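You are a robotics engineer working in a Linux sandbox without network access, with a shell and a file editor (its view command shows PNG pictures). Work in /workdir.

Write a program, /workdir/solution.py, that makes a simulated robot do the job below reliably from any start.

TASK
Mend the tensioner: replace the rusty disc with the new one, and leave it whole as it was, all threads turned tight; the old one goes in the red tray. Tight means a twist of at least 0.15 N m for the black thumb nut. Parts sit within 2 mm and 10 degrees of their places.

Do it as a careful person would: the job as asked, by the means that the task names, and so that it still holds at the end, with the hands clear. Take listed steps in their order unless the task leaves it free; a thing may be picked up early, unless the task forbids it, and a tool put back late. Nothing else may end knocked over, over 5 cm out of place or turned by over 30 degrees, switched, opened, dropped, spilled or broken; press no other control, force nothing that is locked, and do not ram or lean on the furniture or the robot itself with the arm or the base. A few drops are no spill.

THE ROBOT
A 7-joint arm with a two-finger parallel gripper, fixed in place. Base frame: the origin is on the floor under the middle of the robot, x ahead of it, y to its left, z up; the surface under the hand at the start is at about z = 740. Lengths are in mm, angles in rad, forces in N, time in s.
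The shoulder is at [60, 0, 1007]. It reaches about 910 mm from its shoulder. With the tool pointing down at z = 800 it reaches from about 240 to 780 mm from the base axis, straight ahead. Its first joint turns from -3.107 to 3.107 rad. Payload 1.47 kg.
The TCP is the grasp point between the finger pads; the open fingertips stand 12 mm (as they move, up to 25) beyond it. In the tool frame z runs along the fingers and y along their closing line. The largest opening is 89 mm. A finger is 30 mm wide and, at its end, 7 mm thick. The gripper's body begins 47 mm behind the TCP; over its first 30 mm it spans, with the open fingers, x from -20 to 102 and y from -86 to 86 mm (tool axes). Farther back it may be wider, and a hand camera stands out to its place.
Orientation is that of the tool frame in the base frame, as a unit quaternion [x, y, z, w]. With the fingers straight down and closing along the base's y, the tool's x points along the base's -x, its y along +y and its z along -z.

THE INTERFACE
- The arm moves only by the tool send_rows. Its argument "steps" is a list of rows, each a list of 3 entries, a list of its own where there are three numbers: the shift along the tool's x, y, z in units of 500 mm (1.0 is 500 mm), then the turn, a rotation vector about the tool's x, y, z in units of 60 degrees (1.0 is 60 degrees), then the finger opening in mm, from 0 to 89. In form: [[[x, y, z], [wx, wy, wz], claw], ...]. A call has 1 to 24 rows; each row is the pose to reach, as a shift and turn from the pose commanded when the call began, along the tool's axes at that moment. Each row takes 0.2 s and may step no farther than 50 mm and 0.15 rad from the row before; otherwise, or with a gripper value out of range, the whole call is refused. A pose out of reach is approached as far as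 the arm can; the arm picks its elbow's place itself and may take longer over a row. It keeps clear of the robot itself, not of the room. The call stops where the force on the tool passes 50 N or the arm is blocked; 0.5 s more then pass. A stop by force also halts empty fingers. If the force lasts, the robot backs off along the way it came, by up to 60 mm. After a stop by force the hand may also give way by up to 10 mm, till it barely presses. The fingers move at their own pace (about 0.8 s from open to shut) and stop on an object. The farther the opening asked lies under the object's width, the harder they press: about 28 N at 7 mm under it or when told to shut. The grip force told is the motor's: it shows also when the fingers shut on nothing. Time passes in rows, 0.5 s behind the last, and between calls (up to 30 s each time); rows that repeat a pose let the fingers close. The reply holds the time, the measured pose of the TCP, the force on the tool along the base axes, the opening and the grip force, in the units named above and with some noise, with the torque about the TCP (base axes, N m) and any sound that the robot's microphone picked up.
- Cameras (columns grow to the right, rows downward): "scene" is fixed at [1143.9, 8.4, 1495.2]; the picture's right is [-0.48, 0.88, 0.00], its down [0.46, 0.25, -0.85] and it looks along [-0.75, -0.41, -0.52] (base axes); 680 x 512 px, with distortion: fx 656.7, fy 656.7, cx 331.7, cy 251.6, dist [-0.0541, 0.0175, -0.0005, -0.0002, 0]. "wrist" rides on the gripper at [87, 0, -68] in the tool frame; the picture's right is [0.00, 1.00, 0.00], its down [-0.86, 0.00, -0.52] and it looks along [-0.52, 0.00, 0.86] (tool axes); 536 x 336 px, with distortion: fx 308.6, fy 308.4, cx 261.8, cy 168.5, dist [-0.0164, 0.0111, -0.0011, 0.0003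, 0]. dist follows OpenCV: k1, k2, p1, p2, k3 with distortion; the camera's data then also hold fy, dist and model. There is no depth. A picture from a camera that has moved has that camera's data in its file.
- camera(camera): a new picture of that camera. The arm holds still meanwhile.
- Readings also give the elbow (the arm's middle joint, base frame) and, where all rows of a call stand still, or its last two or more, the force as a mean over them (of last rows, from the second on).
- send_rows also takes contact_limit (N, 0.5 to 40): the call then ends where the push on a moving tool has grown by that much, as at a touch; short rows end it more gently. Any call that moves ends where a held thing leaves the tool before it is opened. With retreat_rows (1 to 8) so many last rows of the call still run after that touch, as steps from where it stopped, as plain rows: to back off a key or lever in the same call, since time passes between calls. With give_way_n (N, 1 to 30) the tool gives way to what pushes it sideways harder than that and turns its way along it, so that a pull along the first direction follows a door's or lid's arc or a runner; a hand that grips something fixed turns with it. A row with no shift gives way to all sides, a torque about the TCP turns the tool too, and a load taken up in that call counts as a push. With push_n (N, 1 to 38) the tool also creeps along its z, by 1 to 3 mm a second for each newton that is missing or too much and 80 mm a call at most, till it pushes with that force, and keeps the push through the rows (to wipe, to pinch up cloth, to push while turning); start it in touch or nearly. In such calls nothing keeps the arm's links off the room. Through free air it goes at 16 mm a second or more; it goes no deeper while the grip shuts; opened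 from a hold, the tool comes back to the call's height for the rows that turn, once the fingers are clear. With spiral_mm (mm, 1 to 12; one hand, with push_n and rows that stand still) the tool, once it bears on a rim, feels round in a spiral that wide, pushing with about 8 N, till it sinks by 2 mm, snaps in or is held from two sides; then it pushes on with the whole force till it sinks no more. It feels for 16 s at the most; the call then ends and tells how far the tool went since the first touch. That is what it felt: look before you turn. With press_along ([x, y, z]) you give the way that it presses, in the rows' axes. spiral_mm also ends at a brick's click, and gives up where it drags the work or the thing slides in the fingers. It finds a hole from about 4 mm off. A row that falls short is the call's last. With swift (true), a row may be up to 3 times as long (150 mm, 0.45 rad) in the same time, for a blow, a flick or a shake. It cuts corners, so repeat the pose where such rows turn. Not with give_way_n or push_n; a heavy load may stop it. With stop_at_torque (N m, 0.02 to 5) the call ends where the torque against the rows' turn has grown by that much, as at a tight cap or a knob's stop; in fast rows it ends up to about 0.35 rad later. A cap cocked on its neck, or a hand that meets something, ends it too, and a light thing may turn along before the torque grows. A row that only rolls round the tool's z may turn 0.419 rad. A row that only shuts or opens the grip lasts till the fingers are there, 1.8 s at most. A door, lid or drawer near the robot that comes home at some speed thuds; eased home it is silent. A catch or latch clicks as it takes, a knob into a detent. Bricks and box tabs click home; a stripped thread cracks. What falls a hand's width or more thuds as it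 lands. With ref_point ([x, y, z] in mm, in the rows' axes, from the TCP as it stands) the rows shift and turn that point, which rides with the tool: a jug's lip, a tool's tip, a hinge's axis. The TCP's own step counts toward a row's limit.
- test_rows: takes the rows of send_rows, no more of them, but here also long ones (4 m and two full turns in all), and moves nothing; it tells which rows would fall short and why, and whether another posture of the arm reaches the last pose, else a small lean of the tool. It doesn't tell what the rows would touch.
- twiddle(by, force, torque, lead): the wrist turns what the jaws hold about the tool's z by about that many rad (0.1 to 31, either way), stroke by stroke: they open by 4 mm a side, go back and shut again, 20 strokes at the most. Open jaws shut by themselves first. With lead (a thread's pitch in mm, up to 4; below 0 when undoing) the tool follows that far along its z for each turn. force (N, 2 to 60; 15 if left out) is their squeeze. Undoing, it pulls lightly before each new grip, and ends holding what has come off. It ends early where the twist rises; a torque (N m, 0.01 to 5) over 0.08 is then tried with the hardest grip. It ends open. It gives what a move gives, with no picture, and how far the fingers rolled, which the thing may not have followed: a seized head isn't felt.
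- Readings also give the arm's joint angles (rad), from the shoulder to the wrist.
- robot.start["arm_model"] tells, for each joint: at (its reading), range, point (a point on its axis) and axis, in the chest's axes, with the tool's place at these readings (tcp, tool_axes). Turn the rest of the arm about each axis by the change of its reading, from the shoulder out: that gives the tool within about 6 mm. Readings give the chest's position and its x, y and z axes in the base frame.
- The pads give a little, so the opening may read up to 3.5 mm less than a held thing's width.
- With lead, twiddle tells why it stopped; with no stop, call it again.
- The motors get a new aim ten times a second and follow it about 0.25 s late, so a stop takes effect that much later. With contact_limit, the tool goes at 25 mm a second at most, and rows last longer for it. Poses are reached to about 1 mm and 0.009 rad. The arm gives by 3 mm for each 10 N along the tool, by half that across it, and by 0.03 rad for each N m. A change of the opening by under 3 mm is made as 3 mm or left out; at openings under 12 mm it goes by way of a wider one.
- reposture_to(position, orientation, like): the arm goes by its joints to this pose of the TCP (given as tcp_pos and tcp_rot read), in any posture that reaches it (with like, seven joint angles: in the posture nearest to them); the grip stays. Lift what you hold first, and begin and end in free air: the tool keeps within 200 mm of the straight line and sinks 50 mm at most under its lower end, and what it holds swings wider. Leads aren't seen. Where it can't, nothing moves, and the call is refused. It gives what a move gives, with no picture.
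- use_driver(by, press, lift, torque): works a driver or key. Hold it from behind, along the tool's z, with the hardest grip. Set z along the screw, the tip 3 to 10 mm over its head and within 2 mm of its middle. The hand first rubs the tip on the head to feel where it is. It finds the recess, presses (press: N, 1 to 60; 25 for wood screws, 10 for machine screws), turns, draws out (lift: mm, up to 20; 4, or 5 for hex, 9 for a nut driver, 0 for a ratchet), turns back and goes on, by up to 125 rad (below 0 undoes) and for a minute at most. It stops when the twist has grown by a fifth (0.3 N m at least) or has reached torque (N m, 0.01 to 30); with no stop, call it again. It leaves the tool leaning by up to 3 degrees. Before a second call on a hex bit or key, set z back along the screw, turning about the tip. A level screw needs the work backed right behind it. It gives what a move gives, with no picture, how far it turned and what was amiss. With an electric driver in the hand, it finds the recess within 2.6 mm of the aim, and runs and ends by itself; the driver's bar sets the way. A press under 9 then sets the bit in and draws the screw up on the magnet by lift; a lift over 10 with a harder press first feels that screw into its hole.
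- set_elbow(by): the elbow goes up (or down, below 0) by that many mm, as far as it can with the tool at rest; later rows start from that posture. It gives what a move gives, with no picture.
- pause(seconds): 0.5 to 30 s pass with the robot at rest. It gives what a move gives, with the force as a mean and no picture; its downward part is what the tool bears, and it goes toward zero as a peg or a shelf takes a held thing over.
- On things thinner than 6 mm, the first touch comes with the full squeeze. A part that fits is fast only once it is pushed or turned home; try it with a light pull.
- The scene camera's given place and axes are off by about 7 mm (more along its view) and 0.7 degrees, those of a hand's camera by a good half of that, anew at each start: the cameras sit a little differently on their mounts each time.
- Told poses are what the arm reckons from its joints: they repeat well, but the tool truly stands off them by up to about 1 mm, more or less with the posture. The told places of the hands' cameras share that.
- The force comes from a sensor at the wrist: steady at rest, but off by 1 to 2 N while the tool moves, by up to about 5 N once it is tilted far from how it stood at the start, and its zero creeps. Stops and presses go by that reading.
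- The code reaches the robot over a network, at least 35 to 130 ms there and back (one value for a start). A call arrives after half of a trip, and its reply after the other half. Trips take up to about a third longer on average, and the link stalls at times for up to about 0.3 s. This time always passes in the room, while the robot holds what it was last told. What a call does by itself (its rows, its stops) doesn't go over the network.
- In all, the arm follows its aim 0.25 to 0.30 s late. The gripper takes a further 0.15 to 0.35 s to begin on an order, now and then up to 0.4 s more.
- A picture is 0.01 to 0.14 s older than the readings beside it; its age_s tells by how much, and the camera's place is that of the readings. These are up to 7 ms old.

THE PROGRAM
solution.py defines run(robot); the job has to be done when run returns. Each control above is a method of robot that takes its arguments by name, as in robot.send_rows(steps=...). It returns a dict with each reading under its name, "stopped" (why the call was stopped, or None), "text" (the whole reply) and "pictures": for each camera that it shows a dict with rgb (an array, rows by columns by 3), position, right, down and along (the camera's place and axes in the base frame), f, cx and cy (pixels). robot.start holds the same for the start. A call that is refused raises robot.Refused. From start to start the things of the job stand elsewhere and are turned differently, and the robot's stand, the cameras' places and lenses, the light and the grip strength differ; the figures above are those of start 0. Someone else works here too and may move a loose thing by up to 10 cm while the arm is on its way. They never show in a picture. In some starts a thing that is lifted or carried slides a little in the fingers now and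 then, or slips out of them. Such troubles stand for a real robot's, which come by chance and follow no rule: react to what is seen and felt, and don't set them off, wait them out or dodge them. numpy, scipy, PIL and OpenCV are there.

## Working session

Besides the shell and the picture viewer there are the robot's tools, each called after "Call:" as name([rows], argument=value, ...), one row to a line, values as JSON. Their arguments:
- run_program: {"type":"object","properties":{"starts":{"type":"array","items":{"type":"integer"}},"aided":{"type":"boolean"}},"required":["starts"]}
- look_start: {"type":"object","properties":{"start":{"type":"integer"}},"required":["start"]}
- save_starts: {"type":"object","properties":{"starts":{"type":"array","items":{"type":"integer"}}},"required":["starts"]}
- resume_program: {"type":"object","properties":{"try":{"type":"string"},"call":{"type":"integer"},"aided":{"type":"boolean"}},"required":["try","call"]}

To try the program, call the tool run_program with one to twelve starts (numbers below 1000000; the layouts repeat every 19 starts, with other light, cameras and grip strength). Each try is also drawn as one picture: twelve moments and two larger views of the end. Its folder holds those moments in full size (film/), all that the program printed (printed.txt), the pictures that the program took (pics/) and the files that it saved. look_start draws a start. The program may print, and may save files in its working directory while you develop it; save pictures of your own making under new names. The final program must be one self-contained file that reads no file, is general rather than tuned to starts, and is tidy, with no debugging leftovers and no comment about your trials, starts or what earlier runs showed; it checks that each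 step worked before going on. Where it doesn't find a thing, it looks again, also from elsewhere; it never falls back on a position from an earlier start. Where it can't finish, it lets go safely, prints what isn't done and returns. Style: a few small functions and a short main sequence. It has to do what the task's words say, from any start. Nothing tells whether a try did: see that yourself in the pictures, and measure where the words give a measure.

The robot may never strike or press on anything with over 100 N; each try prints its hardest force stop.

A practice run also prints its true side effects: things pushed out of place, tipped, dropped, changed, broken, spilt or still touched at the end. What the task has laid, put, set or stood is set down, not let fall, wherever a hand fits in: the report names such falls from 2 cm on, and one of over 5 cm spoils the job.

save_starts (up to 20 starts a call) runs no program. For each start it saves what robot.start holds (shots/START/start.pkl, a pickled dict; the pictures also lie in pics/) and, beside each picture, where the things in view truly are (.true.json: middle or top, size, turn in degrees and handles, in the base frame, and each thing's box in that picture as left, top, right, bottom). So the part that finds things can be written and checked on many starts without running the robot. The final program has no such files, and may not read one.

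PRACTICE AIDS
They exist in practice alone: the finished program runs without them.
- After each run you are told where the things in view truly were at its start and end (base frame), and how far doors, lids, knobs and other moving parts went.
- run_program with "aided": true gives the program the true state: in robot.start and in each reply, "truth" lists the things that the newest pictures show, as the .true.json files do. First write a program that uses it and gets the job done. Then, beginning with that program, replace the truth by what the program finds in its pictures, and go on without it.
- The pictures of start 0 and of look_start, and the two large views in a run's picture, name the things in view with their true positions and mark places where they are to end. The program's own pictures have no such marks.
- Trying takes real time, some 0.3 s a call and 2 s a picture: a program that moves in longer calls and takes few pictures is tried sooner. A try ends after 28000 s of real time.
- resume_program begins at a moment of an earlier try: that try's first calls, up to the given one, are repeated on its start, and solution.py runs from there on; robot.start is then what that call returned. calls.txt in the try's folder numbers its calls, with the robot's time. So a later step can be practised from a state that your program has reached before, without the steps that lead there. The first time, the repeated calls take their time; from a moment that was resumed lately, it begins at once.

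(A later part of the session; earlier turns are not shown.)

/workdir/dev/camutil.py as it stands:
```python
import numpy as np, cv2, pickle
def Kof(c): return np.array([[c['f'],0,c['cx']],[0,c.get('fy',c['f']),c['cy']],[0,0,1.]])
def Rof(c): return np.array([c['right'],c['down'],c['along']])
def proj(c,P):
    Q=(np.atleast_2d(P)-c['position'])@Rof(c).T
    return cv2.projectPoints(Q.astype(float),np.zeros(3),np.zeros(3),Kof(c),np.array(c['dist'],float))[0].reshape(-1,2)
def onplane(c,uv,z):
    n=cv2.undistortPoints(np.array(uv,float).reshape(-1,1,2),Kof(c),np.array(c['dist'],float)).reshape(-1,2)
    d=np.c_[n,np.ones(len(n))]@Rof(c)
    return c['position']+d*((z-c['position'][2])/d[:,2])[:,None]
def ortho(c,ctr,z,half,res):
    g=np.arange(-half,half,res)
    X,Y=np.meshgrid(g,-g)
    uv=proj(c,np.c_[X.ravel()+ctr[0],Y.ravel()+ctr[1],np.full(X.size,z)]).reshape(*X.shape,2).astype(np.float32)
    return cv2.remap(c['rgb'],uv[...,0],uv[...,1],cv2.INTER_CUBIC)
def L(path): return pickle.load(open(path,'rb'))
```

Call:
run_program(starts=[3,9], aided=true)

```text
start 3: the program ran to its end; ended at 14 s after 10 calls; force stops 0; side effects: none; picture: runs/008_start3/film.png
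truly, at the start (base frame, mm): green service block middle [655.0, 317.0, 791.0], turned -103.0 degrees; disc middle [677.0, 439.0, 760.0], turned 94.0 degrees; disc middle [655.0, 317.0, 804.0], turned -103.0 degrees; brass pressure washer middle [655.0, 317.0, 810.0], turned -103.0 degrees; cone spring middle [655.0, 317.0, 822.0], turned -103.0 degrees; black thumb nut middle [655.0, 317.0, 837.0], turned -103.0 degrees; rusty disc middle [655.0, 317.0, 800.0], turned -103.0 degrees; red tray top [648.0, 98.0, 744.0], turned -95.0 degrees; red tray middle [648.0, 98.0, 751.0], turned -95.0 degrees
truly, at the end (base frame, mm): green service block middle [655.0, 317.0, 791.0], turned -103.0 degrees; disc middle [677.0, 439.0, 760.0], turned 94.0 degrees; disc middle [655.0, 317.0, 804.0], turned -103.0 degrees; brass pressure washer middle [655.0, 317.0, 810.0], turned -103.0 degrees; cone spring middle [655.0, 317.0, 822.0], turned -103.0 degrees; black thumb nut middle [655.0, 317.0, 837.0], turned -103.0 degrees; rusty disc middle [655.0, 317.0, 800.0], turned -103.0 degrees; red tray top [648.0, 98.0, 744.0], turned -95.0 degrees; peg board middle [702.0, 501.0, 752.0], turned -86.0 degrees; tensioner leaflet middle [910.0, 235.0, 873.0], turned -93.0 degrees; red tray middle [648.0, 98.0, 751.0], turned -95.0 degrees
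tcp_pos: [655.7, 316.0, 949.8] | joint angles: [0.874, 0.951, -0.876, 0.892, 0.675, 1.527, 1.744] | elbow: [257.0, 171.9, 1150.1] | joints allow a turn about the tool's z of: [1.396, -5.061]
would fall short: row 2, 3, 4, 5, 6 (row 2: the arm is stretched; short by 29.0 mm and 0.0 rad; no clear posture reaches the last pose from here)
tcp_pos: [662.1, 349.2, 950.6] | joint angles: [0.651, 1.157, -0.752, 0.36, 0.686, 1.71, 1.915] | elbow: [307.0, 143.0, 1090.1] | out of reach, approached as far as the arm can: row 1 (row 1: the arm is stretched; short by 4.0 mm and 0.0 rad) | joints allow a turn about the tool's z of: [1.047, -5.061] ['out of reach, approached as far as the arm can', "joints allow a turn about the tool's z of", 'chest position', 'chest axes', 'truth', 'pictures']
tcp_pos: [655.1, 316.5, 949.8] | joint angles: [0.695, 0.84, -0.424, 0.911, 0.316, 1.443, -0.127] | elbow: [266.0, 144.1, 1166.8] | out of reach, approached as far as the arm can: row 1
lean t 12.6 p [628.  403.4 899.3] e [-0.1 -0.8 -0.7] re [ 0  2 -6] F [-0.2, 0.4, 0.3] Tz -0.02 w 35.9 ff 0.1 j7 -0.145  
tcp_pos: [628.0, 403.4, 899.3] | joint angles: [0.857, 0.689, -0.335, 1.37, 0.276, 0.873, -0.145] | elbow: [220.0, 158.0, 1201.2] | joints allow a turn about the tool's z of: [3.491, -3.316]
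lean t 13.8 p [677.5 438.4 849.1] e [ 0.5 -0.6 -0.9] re [ 0  2 -6] F [-0.3, 0.2, 0.3] Tz -0.03 w 35.9 ff 0.0 j7 -0.112  
tcp_pos: [677.5, 438.4, 849.1] | joint angles: [0.759, 1.025, -0.29, 0.925, 0.293, 0.976, -0.112] | elbow: [270.9, 180.0, 1116.1] | joints allow a turn about the tool's z of: [3.316, -3.142]

start 9: the program ran to its end; ended at 13 s after 10 calls; force stops 0; side effects: none; picture: runs/008_start9/film.png
truly, at the start (base frame, mm): green service block middle [514.0, 371.0, 791.0], turned -89.0 degrees; disc middle [614.0, 476.0, 760.0], turned 95.0 degrees; disc middle [514.0, 371.0, 804.0], turned -89.0 degrees; brass pressure washer middle [514.0, 371.0, 810.0], turned -89.0 degrees; cone spring middle [514.0, 371.0, 822.0], turned -89.0 degrees; black thumb nut middle [514.0, 371.0, 837.0], turned -89.0 degrees; rusty disc middle [514.0, 371.0, 800.0], turned -89.0 degrees; red tray top [614.0, 124.0, 744.0], turned -66.0 degrees; red tray middle [614.0, 124.0, 751.0], turned -66.0 degrees
truly, at the end (base frame, mm): green service block middle [514.0, 371.0, 791.0], turned -89.0 degrees; disc middle [614.0, 476.0, 760.0], turned 95.0 degrees; disc middle [514.0, 371.0, 804.0], turned -89.0 degrees; brass pressure washer middle [514.0, 371.0, 810.0], turned -89.0 degrees; cone spring middle [514.0, 371.0, 822.0], turned -89.0 degrees; black thumb nut middle [514.0, 371.0, 837.0], turned -89.0 degrees; rusty disc middle [514.0, 371.0, 800.0], turned -89.0 degrees; red tray top [614.0, 124.0, 744.0], turned -66.0 degrees; peg board middle [638.0, 539.0, 752.0], turned -85.0 degrees; tensioner leaflet middle [866.0, 343.0, 873.0], turned -77.0 degrees; red tray middle [614.0, 124.0, 751.0], turned -66.0 degrees; pink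 scarf middle [745.0, 809.0, 758.0], its own corners [[784.0, 784.0, 741.0], [845.0, 890.0, 741.0], [650.0, 902.0, 741.0], [615.0, 741.0, 741.0]], 37% lying open
tcp_pos: [514.4, 370.9, 949.4] | joint angles: [3.032, -0.677, -2.042, 1.525, -0.614, 1.316, 2.377] | elbow: [266.1, 24.1, 1220.2] | joints allow a turn about the tool's z of: [0.698, -5.585]
would fall short: row 2, 3, 4, 5, 6 (row 2: joint 1 at its end (1 is at the shoulder); short by 35.0 mm and 0.0 rad; no clear posture reaches the last pose from here)
tcp_pos: [533.7, 396.5, 950.0] | joint angles: [3.056, -1.11, -1.616, 1.3, -1.114, 1.648, 2.539] | elbow: [326.9, 30.0, 1135.0] | out of reach, approached as far as the arm can: row 2 (row 2: joint 1 at its end (1 is at the shoulder); short by 35.0 mm and 0.0 rad) | joints allow a turn about the tool's z of: [0.524, -5.585] ['out of reach, approached as far as the arm can', "joints allow a turn about the tool's z of", 'chest position', 'chest axes', 'truth', 'pictures']
tcp_pos: [513.8, 370.9, 949.6] | joint angles: [3.03, -0.689, -2.032, 1.518, -0.625, 1.33, 0.379] | elbow: [268.1, 24.0, 1218.0] | out of reach, approached as far as the arm can: row 1
lean t 12.3 p [568.5 437.2 899.6] e [ 0.   0.3 -0.4] re [-1  2 -4] F [0.5, 0.6, 0.3] Tz 0.0 w 35.5 ff 0.0 j7 0.538  
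tcp_pos: [568.5, 437.2, 899.6] | joint angles: [3.063, -0.979, -1.925, 1.464, -1.056, 1.127, 0.538] | elbow: [316.9, 28.9, 1154.9] | joints allow a turn about the tool's z of: [2.443, -3.665]
lean t 13.1 p [581.3 447.6 885.1] e [-32.7 -28.4  35.1] re [ 3  3 -1] F [0.5, 0.0, 0.2] Tz 0.01 w 35.5 ff 0.0 j7 0.59  
tcp_pos: [581.3, 447.6, 885.1] | joint angles: [3.06, -1.346, -1.56, 1.365, -1.487, 1.415, 0.59] | elbow: [349.1, 28.8, 1073.0] | out of reach, approached as far as the arm can: row 1 (row 1: joint 1 at its end (1 is at the shoulder); short by 17.0 mm and 0.0 rad) | joints allow a turn about the tool's z of: [2.443, -3.665]
```

```bash
cd /workdir; python3 -c "
import sys,json; sys.path.insert(0,'dev')
from camutil import *
T=[]
for s in range(19):
    d=L(f'shots/{s}/start.pkl'); t=json.load(open(f'shots/{s}/pics/000_scene.true.json'))['things']
    b=[x for x in t if x['name']=='green service block'][0]['centre']
    im=ortho(d['pictures']['scene'],b,740,380,2)[...,::-1].copy()
    c=(int((60-b[0]+380)/2),int((b[1]+380)/2))
    for r in (300,700): cv2.circle(im,c,r//2,(255,255,0),1)
    cv2.circle(im,(190,190),60,(0,255,0),1)
    cv2.putText(im,str(s),(5,20),0,.7,(255,255,255),2)
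    T.append(im)
T.append(T[0]*0)
cv2.imwrite('pics/a.png',np.vstack([np.hstack(T[i:i+5]) for i in range(0,20,5)]))
"
```

```text
(no output)
```

View /workdir/pics/a.png

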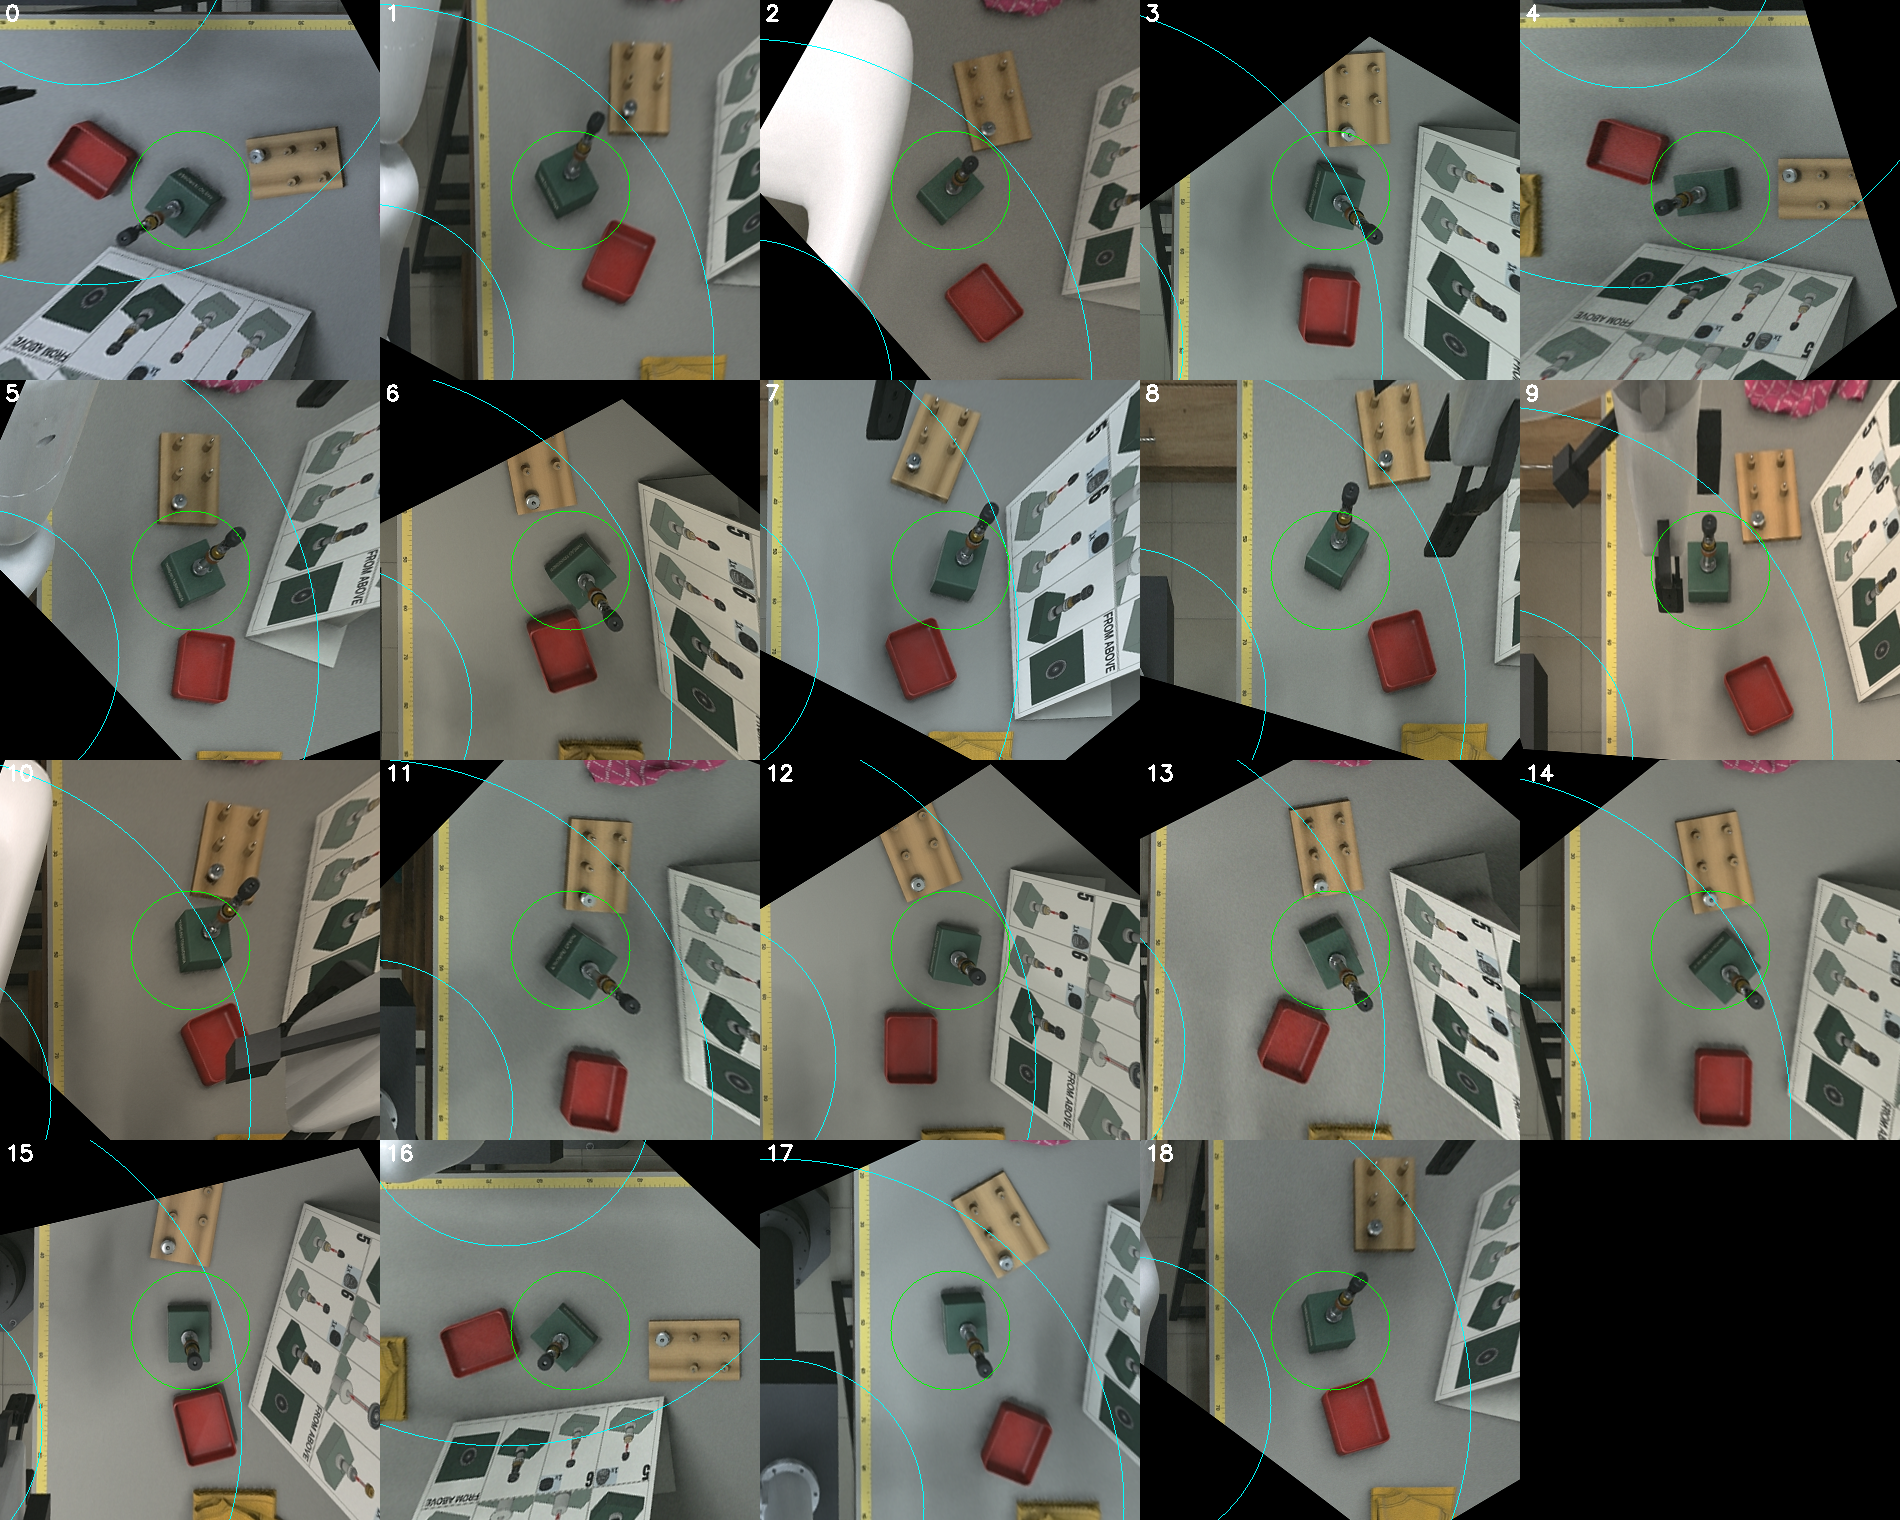

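```bash
cd /workdir; cat > dev/a1.py <<'EOF'
import numpy as np, cv2, pickle
from scipy.spatial.transform import Rotation as Rot
LOG = open('log.txt', 'w')
def log(*a): print(*a, file=LOG, flush=True)
TIP = 24.5
SHOULDER = np.array([60., 0., 1007.])
class Trouble(Exception): pass

def tool_axes(yaw, lean=0.0):
    return (Rot.from_euler('z', yaw) * Rot.from_euler('y', np.pi - lean)).as_matrix()
def bearing(p): return np.arctan2(p[1], p[0] - SHOULDER[0])
def reach(p): return np.hypot(p[0] - SHOULDER[0], p[1])
def yaw_for(p, roll): return bearing(p) + np.pi - roll
def lean_for(p):
    for lean in np.arange(0, .6, .02):
        out = reach(p) - 76 * np.cos(lean) - 247 * np.sin(lean)
        up = p[2] - SHOULDER[2] - 76 * np.sin(lean) + 247 * np.cos(lean)
        if np.hypot(out, up) < 625: break
    return lean

class Hand:
    def __init__(s, robot):
        s.robot = robot; s.n = 0; s.truth = {}
        s.note(robot.start); s.claw = 89.; s.learn(robot.start)
    def learn(s, r):
        for t in r['truth']:
            if 'centre' not in t and t['name'] != 'red tray': continue
            n = t['name']
            if n == 'disc':
                c = np.array(t['centre'])
                n = 'upper' if t['tilt'] > 90 else 'new'
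            s.truth[n] = t
    def at(s, n): t = s.truth[n]; return np.array(t.get('centre', t.get('top')), float)
    def note(s, r):
        s.r = r; s.pos = np.array(r['tcp_pos']); s.R = Rot.from_quat(r['tcp_rot']).as_matrix(); s.w = r['gripper_width']
        s.f = np.array(r.get('mean force', r['ft_force']))
        for l in r['text'].split('\n'):
            if any(k in l for k in ('sound', 'heard', 'out of reach', 'left')): log('   !!', l[:200])
        return r
    def log(s, tag):
        r = s.r
        log(tag, 't', r['time_s'], 'p', s.pos, 'e', np.round(s.pos - s.p, 1), 'F', np.round(s.f, 1), 'Tz', r['ft_torque'][2], 'w', s.w, 'ff', r['finger_force'], 'j', np.round(r['joint angles'], 1)[[0, 1, 2, 6]], (r['stopped'] or '')[:90])
    def posture(s, p, roll):
        s.p, s.yaw, s.lean = np.array(p, float), yaw_for(p, roll), 0.
        s.note(s.robot.reposture_to(position=list(s.p), orientation=list(Rot.from_matrix(tool_axes(s.yaw)).as_quat()), like=[bearing(p), 0., 0., 1.9, 0., 1.25, roll]))
    def axes(s): return tool_axes(s.yaw, s.lean)
    def move(s, p=None, yaw=None, lean=None, claw=None, step=45., hold=0, **kw):
        goal = np.r_[s.p if p is None else p, s.yaw if yaw is None else yaw, s.lean if lean is None else lean]
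        if claw is not None: s.claw = claw
        while True:
            now = np.r_[s.p, s.yaw, s.lean]; d = goal - now; R = s.axes()
            n = int(max(1, np.ceil(np.linalg.norm(d[:3]) / step), np.ceil(np.hypot(d[3], d[4]) / .145)))
            way = [now + d * k / n for k in range(1, min(n, 20) + 1)]
            rows = [[list(R.T @ (q[:3] - s.p) / 500), list(Rot.from_matrix(R.T @ tool_axes(*q[3:])).as_rotvec() / (np.pi / 3)), s.claw] for q in way]
            r = s.note(s.robot.send_rows(steps=rows + rows[-1:] * hold, **kw))
            if r['stopped']:
                if "row's line" in r['stopped']:
                    u = d[:3] / np.linalg.norm(d[:3]); s.p = s.p + u * (u @ (s.pos - s.p))
                else: s.sync()
                s.log('   stop'); return False
            s.p, (s.yaw, s.lean) = way[-1][:3], way[-1][3:]
            if np.linalg.norm(s.pos - s.p) > 8: s.log('SHORT'); s.sync(); raise Trouble('short')
            if n <= 20: return True
    def sync(s):
        s.p = s.pos.copy()
        y = s.R[:, 1]; s.yaw += (np.arctan2(-y[0], y[1]) - s.yaw + np.pi) % (2 * np.pi) - np.pi
    def roll(s, by, sink=0., step=.41, **kw):
        n = int(np.ceil(abs(by) / step)); j = s.r['joint angles'][6]
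        rows = [[[0, 0, sink * k / n / 500], [0, 0, by * k / n / (np.pi / 3)], s.claw] for k in range(1, n + 1)]
        r = s.note(s.robot.send_rows(steps=rows, **kw))
        if r['stopped']:
            s.yaw -= r['joint angles'][6] - j; s.sync(); return False
        s.yaw -= by; s.p = s.p - [0, 0, sink]
        return True
    def look(s, tag, cam='wrist', show=()):
        r = s.robot.camera(camera=cam); s.learn(r); s.n += 1
        r['last'] = {k: v for k, v in s.r.items() if k != 'pictures'}
        pickle.dump(r, open('v%02d_%s.pkl' % (s.n, tag), 'wb'))
        if show: log('   truth', tag, [(t['name'][:7], t['centre'], t['yaw'], t['tilt']) for t in r['truth'] if t['name'] in show and 'centre' in t], 'tcp', s.pos)

PARTS = [('black thumb nut', 26, 830, 14, 1.5), ('cone spring', 19, 814, 16, 1.5), ('brass pressure washer', 22, 806, 8, 1.5), ('upper', 28, 802, 4, .7)]
def tn(n): return 'disc' if n in ('upper', 'new') else n
def held(h, name, dia):
    if abs(h.w - dia) > 3:
        h.log('LOST ' + name); h.look('lost', show=[tn(name)]); h.note(h.robot.pause(seconds=2)); h.look('lost', show=[tn(name)]); h.look('lostscene', 'scene', show=[tn(name)])
        raise Trouble('lost')
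def run(robot):
    h = Hand(robot)
    try: job(h)
    except Trouble as e:
        print(e); h.move([*h.p[:2], 930]); h.look('end')
def job(h):
    b = h.at('rusty disc'); ROLL = -2.3
    u = np.array([np.cos(bearing(b)), np.sin(bearing(b))])
    h.posture([*(SHOULDER[:2] + u * 400), 1020], ROLL); h.log('posture')
    h.move([*(b[:2] - 50 * u), 960], claw=36); h.look('survey')
    b = h.at('rusty disc')[:2]
    h.move([*b, 890], yaw_for(b, ROLL)); h.look('cal'); h.roll(2.3); h.look('cal'); h.roll(2.3); h.look('cal'); h.log('cal')
    h.move([*b, 873], claw=16); h.move([*b, 863], step=1.5, contact_limit=3); dz = h.pos[2] - 24.7 - 844; log('dz', dz)
    h.move([*b, 874], claw=16); h.move(claw=36); h.move([*b, 831.5 + TIP + dz]); h.look('atnut')
    for k in range(11):
        h.move(claw=15); h.roll(-4.6, -4.6 / 2 / np.pi); h.log('turn')
        if k >= 7:
            z = h.p.copy(); h.move(z + [0, 0, 3], step=1.5, hold=2); h.log(' pull')
            if h.pos[2] > z[2] + 1.8 and h.f[2] > -1.5: break
            h.move(z)
        h.move(claw=36); h.roll(4.6)
    front = np.array([0., 1.]) if b[1] < -300 else np.array([-1., 0.])
    side = np.array([-front[1], front[0]])
    spots = [b + front * 108 + side * k for k in (-84, -28, 28, 84)]
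    zs = {}
    for (name, dia, z0, ht, up), q in zip(PARTS, spots):
        if name != 'black thumb nut':
            h.move([*b, 890], yaw_for(b, ROLL), claw=dia + 10); h.look('stud', show=['green service block'])
            h.move([*b, z0 + up + TIP + dz], step=20); h.log('at ' + name); h.move(claw=dia - 11); h.log('grip')
        h.move([*b, 885], step=12); h.log('lift'); held(h, name, dia); h.look('lift', show=[tn(name), 'rusty disc'])
        h.move([*q, 885], yaw_for(q, ROLL)); held(h, name, dia); h.look('overpark', show=[tn(name)])
        h.move([*q, 740 + up + TIP + dz + 7], step=35); held(h, name, dia)
        h.move([*q, 740 + up + TIP + dz - 4], step=2, contact_limit=3); h.log('down'); zs[name] = h.pos[2]
        h.look('down', show=[tn(name)])
        h.move(claw=dia + 10); h.move([*q, 890]); 
    h.move([*b, 890], yaw_for(b, ROLL), claw=38); h.look('stud', show=['green service block'])
    h.move([*b, 795 + TIP + dz], step=20); h.move(claw=17); h.log('grip rusty'); h.move([*b, 885], step=12); held(h, 'rusty disc', 28); h.look('lift', show=['rusty disc'])
    t = h.at('red tray')[:2]; h.move([*t, 885], yaw_for(t, ROLL)); held(h, 'rusty disc', 28); h.look('tray', show=['rusty disc', 'red tray'])
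    t = h.at('red tray')[:2]; h.move([*t, 885]); h.move([*t, 776], step=35); h.move([*t, 760], step=2, contact_limit=3); h.log('tray')
    h.move(claw=38); h.move([*t, 890]); h.look('tray2', show=['rusty disc'])
    d = h.at('new'); h.move([*b, 890], yaw_for(b, ROLL)); h.roll(-ROLL)
    lean = -lean_for([*d[:2], 885]); log('lean', lean)
    h.move([*d[:2], 885], yaw_for(d, 0), lean); h.look('newfar'); d = h.at('new')
    off = h.axes() @ [0, 0, TIP - 5.5]
    h.move(d + [0, 0, 60] - off); h.look('newnear')
    h.move(d + [0, 0, dz] - off, step=20); h.log('at new'); h.move(claw=17); h.log('grip new')
    h.move(h.p + [0, 0, 14], step=7); h.move([*h.p[:2], 885]); held(h, 'new', 28); h.look('lift', show=['disc'])
    def insert(name, dia, z0, bottom):
        off = h.axes() @ bottom if len(bottom) == 3 else None
        top = np.array([*b, 842 + dz]) - off
        h.move(top + [0, 0, 25]); held(h, name, dia); h.look('overstud', show=[tn(name), 'green service block'])
        h.move(top + [0, 0, 3], step=20); h.log('above')
        goal = np.array([*b, z0 + dz - 2]) - off
        for i in range(4):
            h.move(goal, step=4, contact_limit=6, hold=1); h.log('down')
            if h.pos[2] < goal[2] + 3.5: break
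        h.look('seated', show=[tn(name)])
    insert('new', 28, 798, np.array([0, 0, TIP - 5.5]) + h.axes().T @ [0, 0, -2])
    h.move(claw=38); h.move([*h.p[:2], 890], step=25); h.move(lean=0.); h.roll(ROLL)
    for (name, dia, z0, ht, up), q in list(zip(PARTS, spots))[::-1]:
        h.move([*q, 890], yaw_for(q, ROLL), claw=dia + 10); h.move([*q, 820]); h.look('repick', show=[tn(name)])
        h.move([*q, zs[name]], step=20); h.log('at ' + name); h.move(claw=dia - 11); h.log('grip')
        h.move([*q, 892], step=35); held(h, name, dia); h.look('lift', show=[tn(name)])
        h.move([*b, 892], yaw_for(b, ROLL))
        insert(name, dia, z0 if z0 < 830 else 836.5, np.array([0, 0, zs[name] - 740 - dz]))
        if z0 < 830: h.move(claw=dia + 10); h.move([*b, 890], step=25)
    for k in range(12):
        ok = h.roll(4.6, 4.6 / 2 / np.pi if k else 0, step=.41 if k < 7 else .2, stop_at_torque=.12); h.log('screw')
        if not ok: break
        h.move(claw=36)
        if k == 0: h.move(h.pos * [0, 0, 1] + [*b, 0])
        h.roll(-4.6); h.move(claw=15)
    h.look('tight', show=['black thumb nut', 'green service block'])
    for k in range(3):
        h.move(claw=36); h.roll(-1.); h.move(claw=15); h.log('regrip')
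        ok = h.roll(.9, step=.06, stop_at_torque=[.17, .22, .27][k]); h.log('tighten %s' % ok); h.look('tight', show=['black thumb nut', 'green service block'])
    h.move(claw=40); h.move([*b, 900]); h.look('end')
EOF
cp dev/a1.py solution.py
```

```text
(no output)
```

Call:
run_program(starts=[0,1,2,3,6,7,8,9,10,11,16,17], aided=true)

```text
start 0: the program ran to its end; ended at 333 s after 245 calls; force stops 0; side effects: none; picture: runs/009_start0/film.png
truly, at the start (base frame, mm): green service block middle [277.0, -511.0, 791.0], turned 143.0 degrees; disc middle [422.0, -419.0, 760.0], turned 8.0 degrees; disc middle [277.0, -511.0, 804.0], turned 143.0 degrees; brass pressure washer middle [277.0, -511.0, 810.0], turned 143.0 degrees; cone spring middle [277.0, -511.0, 822.0], turned 143.0 degrees; black thumb nut middle [277.0, -511.0, 837.0], turned 143.0 degrees; rusty disc middle [277.0, -511.0, 800.0], turned 143.0 degrees; red tray top [94.0, -430.0, 744.0], turned 146.0 degrees; peg board middle [486.0, -440.0, 752.0], turned -172.0 degrees
truly, at the end (base frame, mm): green service block middle [277.0, -511.0, 791.0], turned 143.0 degrees; disc middle [278.0, -511.0, 800.0], turned 15.0 degrees; disc middle [277.0, -512.0, 804.0], turned 144.0 degrees; brass pressure washer middle [278.0, -511.0, 810.0], turned 144.0 degrees; cone spring middle [277.0, -511.0, 822.0], turned 144.0 degrees; black thumb nut middle [277.0, -511.0, 837.0], turned -38.0 degrees; rusty disc middle [94.0, -430.0, 746.0], turned 125.0 degrees; red tray top [94.0, -430.0, 744.0], turned 146.0 degrees; red tray middle [94.0, -430.0, 751.0], turned 146.0 degrees; tensioner leaflet middle [291.0, -760.0, 873.0], turned 162.0 degrees; peg board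 middle [487.0, -441.0, 752.0], turned -172.0 degrees

start 1: the program ran to its end; ended at 235 s after 191 calls; force stops 0; side effects: none; picture: runs/009_start1/film.png
truly, at the start (base frame, mm): green service block middle [473.0, 326.0, 791.0], turned -64.0 degrees; disc middle [599.0, 466.0, 760.0], turned 87.0 degrees; disc middle [473.0, 326.0, 804.0], turned -64.0 degrees; brass pressure washer middle [473.0, 326.0, 810.0], turned -64.0 degrees; cone spring middle [473.0, 326.0, 822.0], turned -64.0 degrees; black thumb nut middle [473.0, 326.0, 837.0], turned -64.0 degrees; rusty disc middle [473.0, 326.0, 800.0], turned -64.0 degrees; red tray top [574.0, 166.0, 744.0], turned -115.0 degrees; red tray middle [574.0, 166.0, 751.0], turned -115.0 degrees; peg board middle [631.0, 524.0, 752.0], turned -93.0 degrees
truly, at the end (base frame, mm): green service block middle [473.0, 326.0, 791.0], turned -64.0 degrees; disc middle [473.0, 326.0, 800.0], turned 87.0 degrees; disc middle [474.0, 326.0, 804.0], turned -64.0 degrees; brass pressure washer middle [473.0, 326.0, 810.0], turned -65.0 degrees; cone spring middle [474.0, 326.0, 822.0], turned -65.0 degrees; black thumb nut middle [434.0, 450.0, 747.0], turned 164.0 degrees; rusty disc middle [574.0, 165.0, 746.0], turned -84.0 degrees; red tray top [574.0, 166.0, 744.0], turned -115.0 degrees; peg board middle [631.0, 524.0, 752.0], turned -93.0 degrees; red tray middle [574.0, 166.0, 751.0], turned -115.0 degrees
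lost

start 2: the program ran to its end; ended at 356 s after 249 calls; force stops 0; side effects: none; picture: runs/009_start2/film.png
truly, at the start (base frame, mm): green service block middle [476.0, 396.0, 791.0], turned -139.0 degrees; disc middle [551.0, 517.0, 760.0], turned 102.0 degrees; disc middle [476.0, 396.0, 804.0], turned -139.0 degrees; brass pressure washer middle [476.0, 396.0, 810.0], turned -139.0 degrees; cone spring middle [476.0, 396.0, 822.0], turned -139.0 degrees; black thumb nut middle [476.0, 396.0, 837.0], turned -139.0 degrees; rusty disc middle [476.0, 396.0, 800.0], turned -139.0 degrees; red tray top [541.0, 176.0, 744.0], turned -53.0 degrees
truly, at the end (base frame, mm): green service block middle [476.0, 396.0, 791.0], turned -139.0 degrees; disc middle [476.0, 396.0, 800.0], turned 100.0 degrees; disc middle [476.0, 397.0, 804.0], turned -140.0 degrees; brass pressure washer middle [476.0, 396.0, 810.0], turned -140.0 degrees; cone spring middle [476.0, 396.0, 822.0], turned -140.0 degrees; black thumb nut middle [476.0, 396.0, 837.0], turned 42.0 degrees; peg board middle [568.0, 583.0, 752.0], turned -78.0 degrees; red tray middle [541.0, 176.0, 751.0], turned -53.0 degrees; tensioner leaflet middle [834.0, 382.0, 873.0], turned -101.0 degrees

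start 3: the program ran to its end; ended at 202 s after 146 calls; force stops 0; side effects: none; picture: runs/009_start3/film.png
truly, at the start (base frame, mm): green service block middle [655.0, 317.0, 791.0], turned -103.0 degrees; disc middle [677.0, 439.0, 760.0], turned 94.0 degrees; disc middle [655.0, 317.0, 804.0], turned -103.0 degrees; brass pressure washer middle [655.0, 317.0, 810.0], turned -103.0 degrees; cone spring middle [655.0, 317.0, 822.0], turned -103.0 degrees; black thumb nut middle [655.0, 317.0, 837.0], turned -103.0 degrees; rusty disc middle [655.0, 317.0, 800.0], turned -103.0 degrees; red tray top [648.0, 98.0, 744.0], turned -95.0 degrees; red tray middle [648.0, 98.0, 751.0], turned -95.0 degrees
truly, at the end (base frame, mm): green service block middle [655.0, 317.0, 791.0], turned -103.0 degrees; disc middle [655.0, 317.0, 800.0], turned 94.0 degrees; disc middle [486.0, 241.0, 742.0], turned -107.0 degrees; brass pressure washer middle [547.0, 289.0, 744.0], turned -100.0 degrees; cone spring middle [547.0, 345.0, 748.0], turned -96.0 degrees; black thumb nut middle [547.0, 401.0, 747.0], turned 121.0 degrees; rusty disc middle [648.0, 98.0, 746.0], turned -121.0 degrees; red tray top [648.0, 98.0, 744.0], turned -95.0 degrees; red tray middle [648.0, 98.0, 751.0], turned -95.0 degrees; peg board middle [702.0, 501.0, 752.0], turned -86.0 degrees; tensioner leaflet middle [910.0, 235.0, 873.0], turned -93.0 degrees
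lost

start 6: the program ran to its end; ended at 243 s after 194 calls; force stops 0; side effects: none; picture: runs/009_start6/film.png
truly, at the start (base frame, mm): green service block middle [556.0, 282.0, 791.0], turned -138.0 degrees; disc middle [463.0, 423.0, 760.0], turned 101.0 degrees; disc middle [556.0, 282.0, 804.0], turned -138.0 degrees; brass pressure washer middle [556.0, 282.0, 810.0], turned -138.0 degrees; cone spring middle [556.0, 282.0, 822.0], turned -138.0 degrees; black thumb nut middle [556.0, 282.0, 837.0], turned -138.0 degrees; rusty disc middle [556.0, 282.0, 800.0], turned -138.0 degrees; red tray top [521.0, 124.0, 744.0], turned -71.0 degrees; red tray middle [521.0, 124.0, 751.0], turned -71.0 degrees; yellow t-shirt middle [622.0, -194.0, 748.0], its own corners (two of the hem, then the upper outer ends) [[688.0, -73.0, 742.0], [681.0, -74.0, 756.0], [759.0, -174.0, 749.0], [768.0, -185.0, 750.0]], the middle of its top edge [526.0, -97.0, 763.0], 32% lying open; tensioner leaflet middle [795.0, 254.0, 873.0], turned -84.0 degrees
truly, at the end (base frame, mm): green service block middle [556.0, 282.0, 791.0], turned -138.0 degrees; disc middle [557.0, 282.0, 800.0], turned 100.0 degrees; disc middle [556.0, 282.0, 804.0], turned -139.0 degrees; brass pressure washer middle [557.0, 282.0, 810.0], turned -138.0 degrees; cone spring middle [556.0, 281.0, 822.0], turned -135.0 degrees; black thumb nut middle [382.0, 351.0, 747.0], turned 96.0 degrees; rusty disc middle [521.0, 123.0, 746.0], turned -154.0 degrees; red tray top [521.0, 123.0, 744.0], turned -70.0 degrees; peg board middle [483.0, 492.0, 752.0], turned -80.0 degrees; red tray middle [521.0, 123.0, 751.0], turned -70.0 degrees; tensioner leaflet middle [795.0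, 254.0, 873.0], turned -84.0 degrees
lost

start 7: the program ran to its end; ended at 334 s after 245 calls; force stops 0; side effects: none; picture: runs/009_start7/film.png
truly, at the start (base frame, mm): green service block middle [623.0, 146.0, 791.0], turned -104.0 degrees; disc middle [531.0, 345.0, 760.0], turned 69.0 degrees; disc middle [623.0, 146.0, 804.0], turned -104.0 degrees; brass pressure washer middle [623.0, 146.0, 810.0], turned -104.0 degrees; cone spring middle [623.0, 146.0, 822.0], turned -104.0 degrees; black thumb nut middle [623.0, 146.0, 837.0], turned -104.0 degrees; rusty disc middle [623.0, 146.0, 800.0], turned -104.0 degrees; red tray top [551.0, -34.0, 744.0], turned -69.0 degrees; red tray middle [551.0, -34.0, 751.0], turned -69.0 degrees
truly, at the end (base frame, mm): green service block middle [623.0, 146.0, 791.0], turned -104.0 degrees; disc middle [623.0, 146.0, 800.0], turned 69.0 degrees; disc middle [623.0, 147.0, 804.0], turned -103.0 degrees; brass pressure washer middle [623.0, 146.0, 810.0], turned -104.0 degrees; cone spring middle [623.0, 147.0, 822.0], turned -104.0 degrees; black thumb nut middle [623.0, 146.0, 837.0], turned 80.0 degrees; rusty disc middle [551.0, -34.0, 746.0], turned -122.0 degrees; red tray top [551.0, -34.0, 744.0], turned -69.0 degrees; tensioner leaflet middle [827.0, 69.0, 873.0], turned -87.0 degrees; red tray middle [551.0, -34.0, 751.0], turned -69.0 degrees; peg board middle [581.0, 391.0, 752.0], turned -111.0 degrees

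start 8: the program ran to its end; ended at 185 s after 146 calls; force stops 0; side effects: none; picture: runs/009_start8/film.png
truly, at the start (base frame, mm): green service block middle [488.0, 252.0, 791.0], turned -121.0 degrees; disc middle [580.0, 421.0, 760.0], turned 99.0 degrees; disc middle [488.0, 252.0, 804.0], turned -121.0 degrees; brass pressure washer middle [488.0, 252.0, 810.0], turned -121.0 degrees; cone spring middle [488.0, 252.0, 822.0], turned -121.0 degrees; black thumb nut middle [488.0, 252.0, 837.0], turned -121.0 degrees; rusty disc middle [488.0, 252.0, 800.0], turned -121.0 degrees; red tray top [616.0, 63.0, 744.0], turned -74.0 degrees; red tray middle [616.0, 63.0, 751.0], turned -74.0 degrees; yellow t-shirt middle [722.0, -194.0, 748.0], its own corners (two of the hem, then the upper outer ends) [[788.0, -73.0, 742.0], [781.0, -74.0, 756.0], [859.0, -174.0, 749.0], [868.0, -185.0, 750.0]], the middle of its top edge [626.0, -96.0, 763.0], 32% lying open
truly, at the end (base frame, mm): green service block middle [488.0, 253.0, 791.0], turned -120.0 degrees; disc middle [488.0, 253.0, 800.0], turned 99.0 degrees; disc middle [384.0, 69.0, 742.0], turned -126.0 degrees; brass pressure washer middle [379.0, 224.0, 744.0], turned -115.0 degrees; cone spring middle [380.0, 281.0, 748.0], turned -110.0 degrees; black thumb nut middle [380.0, 337.0, 747.0], turned 111.0 degrees; rusty disc middle [616.0, 64.0, 746.0], turned -141.0 degrees; red tray top [616.0, 63.0, 744.0], turned -74.0 degrees; red tray middle [616.0, 63.0, 751.0], turned -74.0 degrees; peg board middle [600.0, 485.0, 752.0], turned -81.0 degrees
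lost

start 9: the program ran to its end; ended at 184 s after 146 calls; force stops 0; side effects: none; picture: runs/009_start9/film.png
truly, at the start (base frame, mm): green service block middle [514.0, 371.0, 791.0], turned -89.0 degrees; disc middle [614.0, 476.0, 760.0], turned 95.0 degrees; disc middle [514.0, 371.0, 804.0], turned -89.0 degrees; brass pressure washer middle [514.0, 371.0, 810.0], turned -89.0 degrees; cone spring middle [514.0, 371.0, 822.0], turned -89.0 degrees; black thumb nut middle [514.0, 371.0, 837.0], turned -89.0 degrees; rusty disc middle [514.0, 371.0, 800.0], turned -89.0 degrees; red tray top [614.0, 124.0, 744.0], turned -66.0 degrees; red tray middle [614.0, 124.0, 751.0], turned -66.0 degrees
truly, at the end (base frame, mm): green service block middle [514.0, 371.0, 791.0], turned -89.0 degrees; disc middle [514.0, 371.0, 800.0], turned 95.0 degrees; disc middle [429.0, 371.0, 742.0], turned -71.0 degrees; brass pressure washer middle [406.0, 343.0, 744.0], turned -84.0 degrees; cone spring middle [406.0, 399.0, 748.0], turned -80.0 degrees; black thumb nut middle [405.0, 455.0, 747.0], turned 140.0 degrees; rusty disc middle [615.0, 123.0, 746.0], turned -116.0 degrees; red tray top [614.0, 124.0, 744.0], turned -66.0 degrees; red tray middle [614.0, 124.0, 751.0], turned -66.0 degrees; peg board middle [638.0, 539.0, 752.0], turned -85.0 degrees
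lost

start 10: the program ran to its end; ended at 150 s after 98 calls; force stops 0; side effects: none; picture: runs/009_start10/film.png
truly, at the start (base frame, mm): green service block middle [639.0, 301.0, 791.0], turned -84.0 degrees; disc middle [661.0, 426.0, 760.0], turned 80.0 degrees; disc middle [639.0, 301.0, 804.0], turned -84.0 degrees; brass pressure washer middle [639.0, 301.0, 810.0], turned -84.0 degrees; cone spring middle [639.0, 301.0, 822.0], turned -84.0 degrees; black thumb nut middle [639.0, 301.0, 837.0], turned -84.0 degrees; rusty disc middle [639.0, 301.0, 800.0], turned -84.0 degrees; red tray top [672.0, 98.0, 744.0], turned -67.0 degrees; yellow t-shirt middle [772.0, -194.0, 748.0], its own corners (two of the hem, then the upper outer ends) [[838.0, -73.0, 742.0], [831.0, -74.0, 756.0], [909.0, -174.0, 749.0], [918.0, -185.0, 750.0]], the middle of its top edge [676.0, -96.0, 763.0], 32% lying open
truly, at the end (base frame, mm): green service block middle [639.0, 301.0, 791.0], turned -84.0 degrees; disc middle [661.0, 426.0, 760.0], turned 80.0 degrees; disc middle [615.0, 233.0, 742.0], turned -81.0 degrees; brass pressure washer middle [531.0, 274.0, 744.0], turned -82.0 degrees; cone spring middle [532.0, 330.0, 748.0], turned -77.0 degrees; black thumb nut middle [530.0, 385.0, 747.0], turned 140.0 degrees; rusty disc middle [639.0, 301.0, 800.0], turned -84.0 degrees; red tray top [672.0, 98.0, 744.0], turned -67.0 degrees; peg board middle [701.0, 480.0, 752.0], turned -100.0 degrees; red tray middle [672.0, 98.0, 751.0], turned -67.0 degrees; tensioner leaflet middle [929.0, 324.0, 873.0], turned -100.0 degrees
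lost

start 11: the program ran to its end; ended at 327 s after 245 calls; force stops 0; side effects: none; picture: runs/009_start11/film.png
truly, at the start (base frame, mm): green service block middle [475.0, 316.0, 791.0], turned -123.0 degrees; disc middle [485.0, 441.0, 760.0], turned 87.0 degrees; disc middle [475.0, 316.0, 804.0], turned -123.0 degrees; brass pressure washer middle [475.0, 316.0, 810.0], turned -123.0 degrees; cone spring middle [475.0, 316.0, 822.0], turned -123.0 degrees; black thumb nut middle [475.0, 316.0, 837.0], turned -123.0 degrees; rusty disc middle [475.0, 316.0, 800.0], turned -123.0 degrees; red tray top [503.0, 62.0, 744.0], turned -99.0 degrees; red tray middle [503.0, 62.0, 751.0], turned -99.0 degrees; tensioner leaflet middle [770.0, 292.0, 873.0], turned -86.0 degrees; peg board middle [519.0, 499.0, 752.0], turned -93.0 degrees
truly, at the end (base frame, mm): green service block middle [475.0, 316.0, 791.0], turned -123.0 degrees; disc middle [475.0, 316.0, 800.0], turned 87.0 degrees; disc middle [475.0, 316.0, 804.0], turned -124.0 degrees; brass pressure washer middle [475.0, 316.0, 810.0], turned -124.0 degrees; cone spring middle [475.0, 316.0, 822.0], turned -124.0 degrees; black thumb nut middle [475.0, 316.0, 837.0], turned 55.0 degrees; rusty disc middle [504.0, 62.0, 746.0], turned -152.0 degrees; red tray top [504.0, 62.0, 744.0], turned -99.0 degrees; peg board middle [519.0, 499.0, 752.0], turned -93.0 degrees; tensioner leaflet middle [770.0, 292.0, 873.0], turned -86.0 degrees; red tray middle [504.0, 62.0, 751.0], turned -99.0 degrees

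start 16: the program ran to its end; ended at 197 s after 146 calls; force stops 0; side effects: none; picture: runs/009_start16/film.png
truly, at the start (base frame, mm): green service block middle [195.0, -468.0, 791.0], turned 135.0 degrees; disc middle [388.0, -473.0, 760.0], turned 0.0 degrees; disc middle [195.0, -468.0, 804.0], turned 135.0 degrees; brass pressure washer middle [195.0, -468.0, 810.0], turned 135.0 degrees; cone spring middle [195.0, -468.0, 822.0], turned 135.0 degrees; black thumb nut middle [195.0, -468.0, 837.0], turned 135.0 degrees; rusty disc middle [195.0, -468.0, 800.0], turned 135.0 degrees; red tray top [28.0, -479.0, 744.0], turned -161.0 degrees; red tray middle [28.0, -479.0, 751.0], turned -161.0 degrees; yellow t-shirt middle [-244.0, -572.0, 748.0], its own corners (two of the hem, then the upper outer ends) [[-123.0, -638.0, 742.0], [-125.0, -631.0, 756.0], [-225.0, -709.0, 749.0], [-235.0, -718.0, 750.0]], the middle of its top edge [-147.0, -476.0, 763.0], 32% lying open; tensioner leaflet middle [190.0, -713.0, 873.0], turned -173.0 degrees
truly, at the end (base frame, mm): green service block middle [195.0, -468.0, 791.0], turned 135.0 degrees; disc middle [195.0, -468.0, 800.0], turned 0.0 degrees; disc middle [115.0, -364.0, 742.0], turned 129.0 degrees; brass pressure washer middle [167.0, -360.0, 744.0], turned 135.0 degrees; cone spring middle [223.0, -360.0, 748.0], turned 143.0 degrees; black thumb nut middle [279.0, -361.0, 747.0], turned 5.0 degrees; rusty disc middle [28.0, -479.0, 746.0], turned 115.0 degrees; red tray top [28.0, -479.0, 744.0], turned -161.0 degrees; red tray middle [28.0, -479.0, 751.0], turned -161.0 degrees; tensioner leaflet middle [190.0, -713.0, 873.0], turned -173.0 degrees; peg board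 middle [448.0, -503.0, 752.0], turned -180.0 degrees; yellow t-shirt middle [-244.0, -572.0, 748.0], its own corners (two of the hem, then the upper outer ends) [[-123.0, -638.0, 742.0], [-125.0, -631.0, 756.0], [-225.0, -709.0, 749.0], [-235.0, -718.0, 750.0]], the middle of its top edge [-147.0, -476.0, 763.0], 32% lying open
lost

start 17: the program ran to its end; ended at 345 s after 254 calls; force stops 0; side effects: none; picture: runs/009_start17/film.png
truly, at the start (base frame, mm): green service block middle [412.0, 356.0, 791.0], turned -86.0 degrees; disc middle [493.0, 478.0, 760.0], turned 120.0 degrees; disc middle [412.0, 356.0, 804.0], turned -86.0 degrees; brass pressure washer middle [412.0, 356.0, 810.0], turned -86.0 degrees; cone spring middle [412.0, 356.0, 822.0], turned -86.0 degrees; black thumb nut middle [412.0, 356.0, 837.0], turned -86.0 degrees; rusty disc middle [412.0, 356.0, 800.0], turned -86.0 degrees; red tray top [514.0, 111.0, 744.0], turned -112.0 degrees; red tray middle [514.0, 111.0, 751.0], turned -112.0 degrees; tensioner leaflet middle [772.0, 365.0, 873.0], turned -97.0 degrees
truly, at the end (base frame, mm): green service block middle [412.0, 356.0, 791.0], turned -86.0 degrees; disc middle [412.0, 356.0, 800.0], turned 120.0 degrees; disc middle [413.0, 356.0, 804.0], turned -86.0 degrees; brass pressure washer middle [413.0, 356.0, 810.0], turned -86.0 degrees; cone spring middle [412.0, 355.0, 822.0], turned -87.0 degrees; black thumb nut middle [412.0, 356.0, 837.0], turned -165.0 degrees; peg board middle [488.0, 545.0, 752.0], turned -60.0 degrees; red tray middle [514.0, 111.0, 751.0], turned -112.0 degrees; tensioner leaflet middle [772.0, 365.0, 873.0], turned -97.0 degrees
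```

```bash
cd /workdir; grep -E "LOST|SHORT|!!|lean|^dz" runs/009*/log.txt | cut -c1-200
```

```text
runs/009_start0/log.txt:dz 1.099999999999909
runs/009_start0/log.txt:lean -0.0
runs/009_start0/log.txt:   !! out of reach, approached as far as the arm can: row 3 (row 3: joint 7 at its end (1 is at the shoulder); short by 0.0 mm and 0.244 rad)
runs/009_start1/log.txt:dz 1.0
runs/009_start1/log.txt:lean -0.1
runs/009_start1/log.txt:LOST black thumb nut t 231.7 p [364.4 410.1 892.1] e [-0.6  0.1  0.1] F [-0.1 -0.2  0.5] Tz 0.0 w 15.1 ff 0.1 j [ 0.4  0.2  0.5 -2.2] 
runs/009_start10/log.txt:dz 0.5
runs/009_start10/log.txt:   !! stopped in row 5: the held thing left the tool; the commanded pose is now the measured one
runs/009_start10/log.txt:LOST upper t 144.9 p [639.3 301.3 885.9] e [0. 0. 0.] F [ 0.2 -0.1 -0.6] Tz 0.0 w 17.3 ff 0.1 j [ 0.4  0.7  0.  -2.3] stopped in row 5: the held thing left the tool; the comma
runs/009_start11/log.txt:dz 0.599999999999909
runs/009_start11/log.txt:lean -0.0
runs/009_start16/log.txt:dz 0.6999999999999318
runs/009_start16/log.txt:lean -0.0
runs/009_start16/log.txt:LOST upper t 192.1 p [ 111.3 -359.8  892. ] e [0.3 0.2 0. ] F [ 0.2  0.  -0.3] Tz -0.02 w 16.8 ff 0.1 j [-1.3 -0.3 -0.1 -2.3] 
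runs/009_start17/log.txt:dz 0.5
runs/009_start17/log.txt:lean -0.0
runs/009_start17/log.txt:   !! out of reach, approached as far as the arm can: row 3 (row 3: joint 7 at its end (1 is at the shoulder); short by 1.0 mm and 0.07 rad)
runs/009_start2/log.txt:dz 0.599999999999909
runs/009_start2/log.txt:lean -0.1
runs/009_start2/log.txt:   !! out of reach, approached as far as the arm can: row 3 (row 3: joint 7 at its end (1 is at the shoulder); short by 0.0 mm and 0.262 rad)
runs/009_start3/log.txt:dz 1.099999999999909
runs/009_start3/log.txt:lean -0.28
runs/009_start3/log.txt:LOST upper t 197.6 p [546.7 232.6 891.6] e [-0.3 -0.4 -0.4] F [-0.2  0.1 -0.5] Tz -0.01 w 16.8 ff 0.0 j [ 0.4  0.3  0.1 -2.3] 
runs/009_start6/log.txt:dz 0.6999999999999318
runs/009_start6/log.txt:lean -0.0
runs/009_start6/log.txt:LOST black thumb nut t 238.8 p [447.  365.4 892.2] e [-1.  -0.6  0.2] F [-0.2  0.2 -0.5] Tz 0.0 w 15.2 ff 0.0 j [ 0.4  0.3  0.4 -2.2] 
runs/009_start7/log.txt:dz 0.599999999999909
runs/009_start7/log.txt:lean -0.0
runs/009_start7/log.txt:   !! out of reach, approached as far as the arm can: row 3 (row 3: joint 7 at its end (1 is at the shoulder); short by 0.0 mm and 0.279 rad)
runs/009_start8/log.txt:dz 1.1999999999999318
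runs/009_start8/log.txt:lean -0.0
runs/009_start8/log.txt:LOST upper t 181.8 p [379.6 168.1 892. ] e [-0.4  0.1  0. ] F [0.1 0.  0. ] Tz 0.01 w 16.8 ff 0.0 j [ 0.2 -0.3  0.3 -2.4] 
runs/009_start9/log.txt:dz 0.5
runs/009_start9/log.txt:lean -0.18
runs/009_start9/log.txt:   !! stopped in row 4: the held thing left the tool; the commanded pose is now the measured one
runs/009_start9/log.txt:LOST upper t 180.9 p [406.  286.7 892.1] e [0. 0. 0.] F [ 0.2 -0.1 -0.1] Tz 0.0 w 16.8 ff 0.0 j [ 0.3  0.   0.4 -2.3] stopped in row 4: the held thing left the tool; the comman
```

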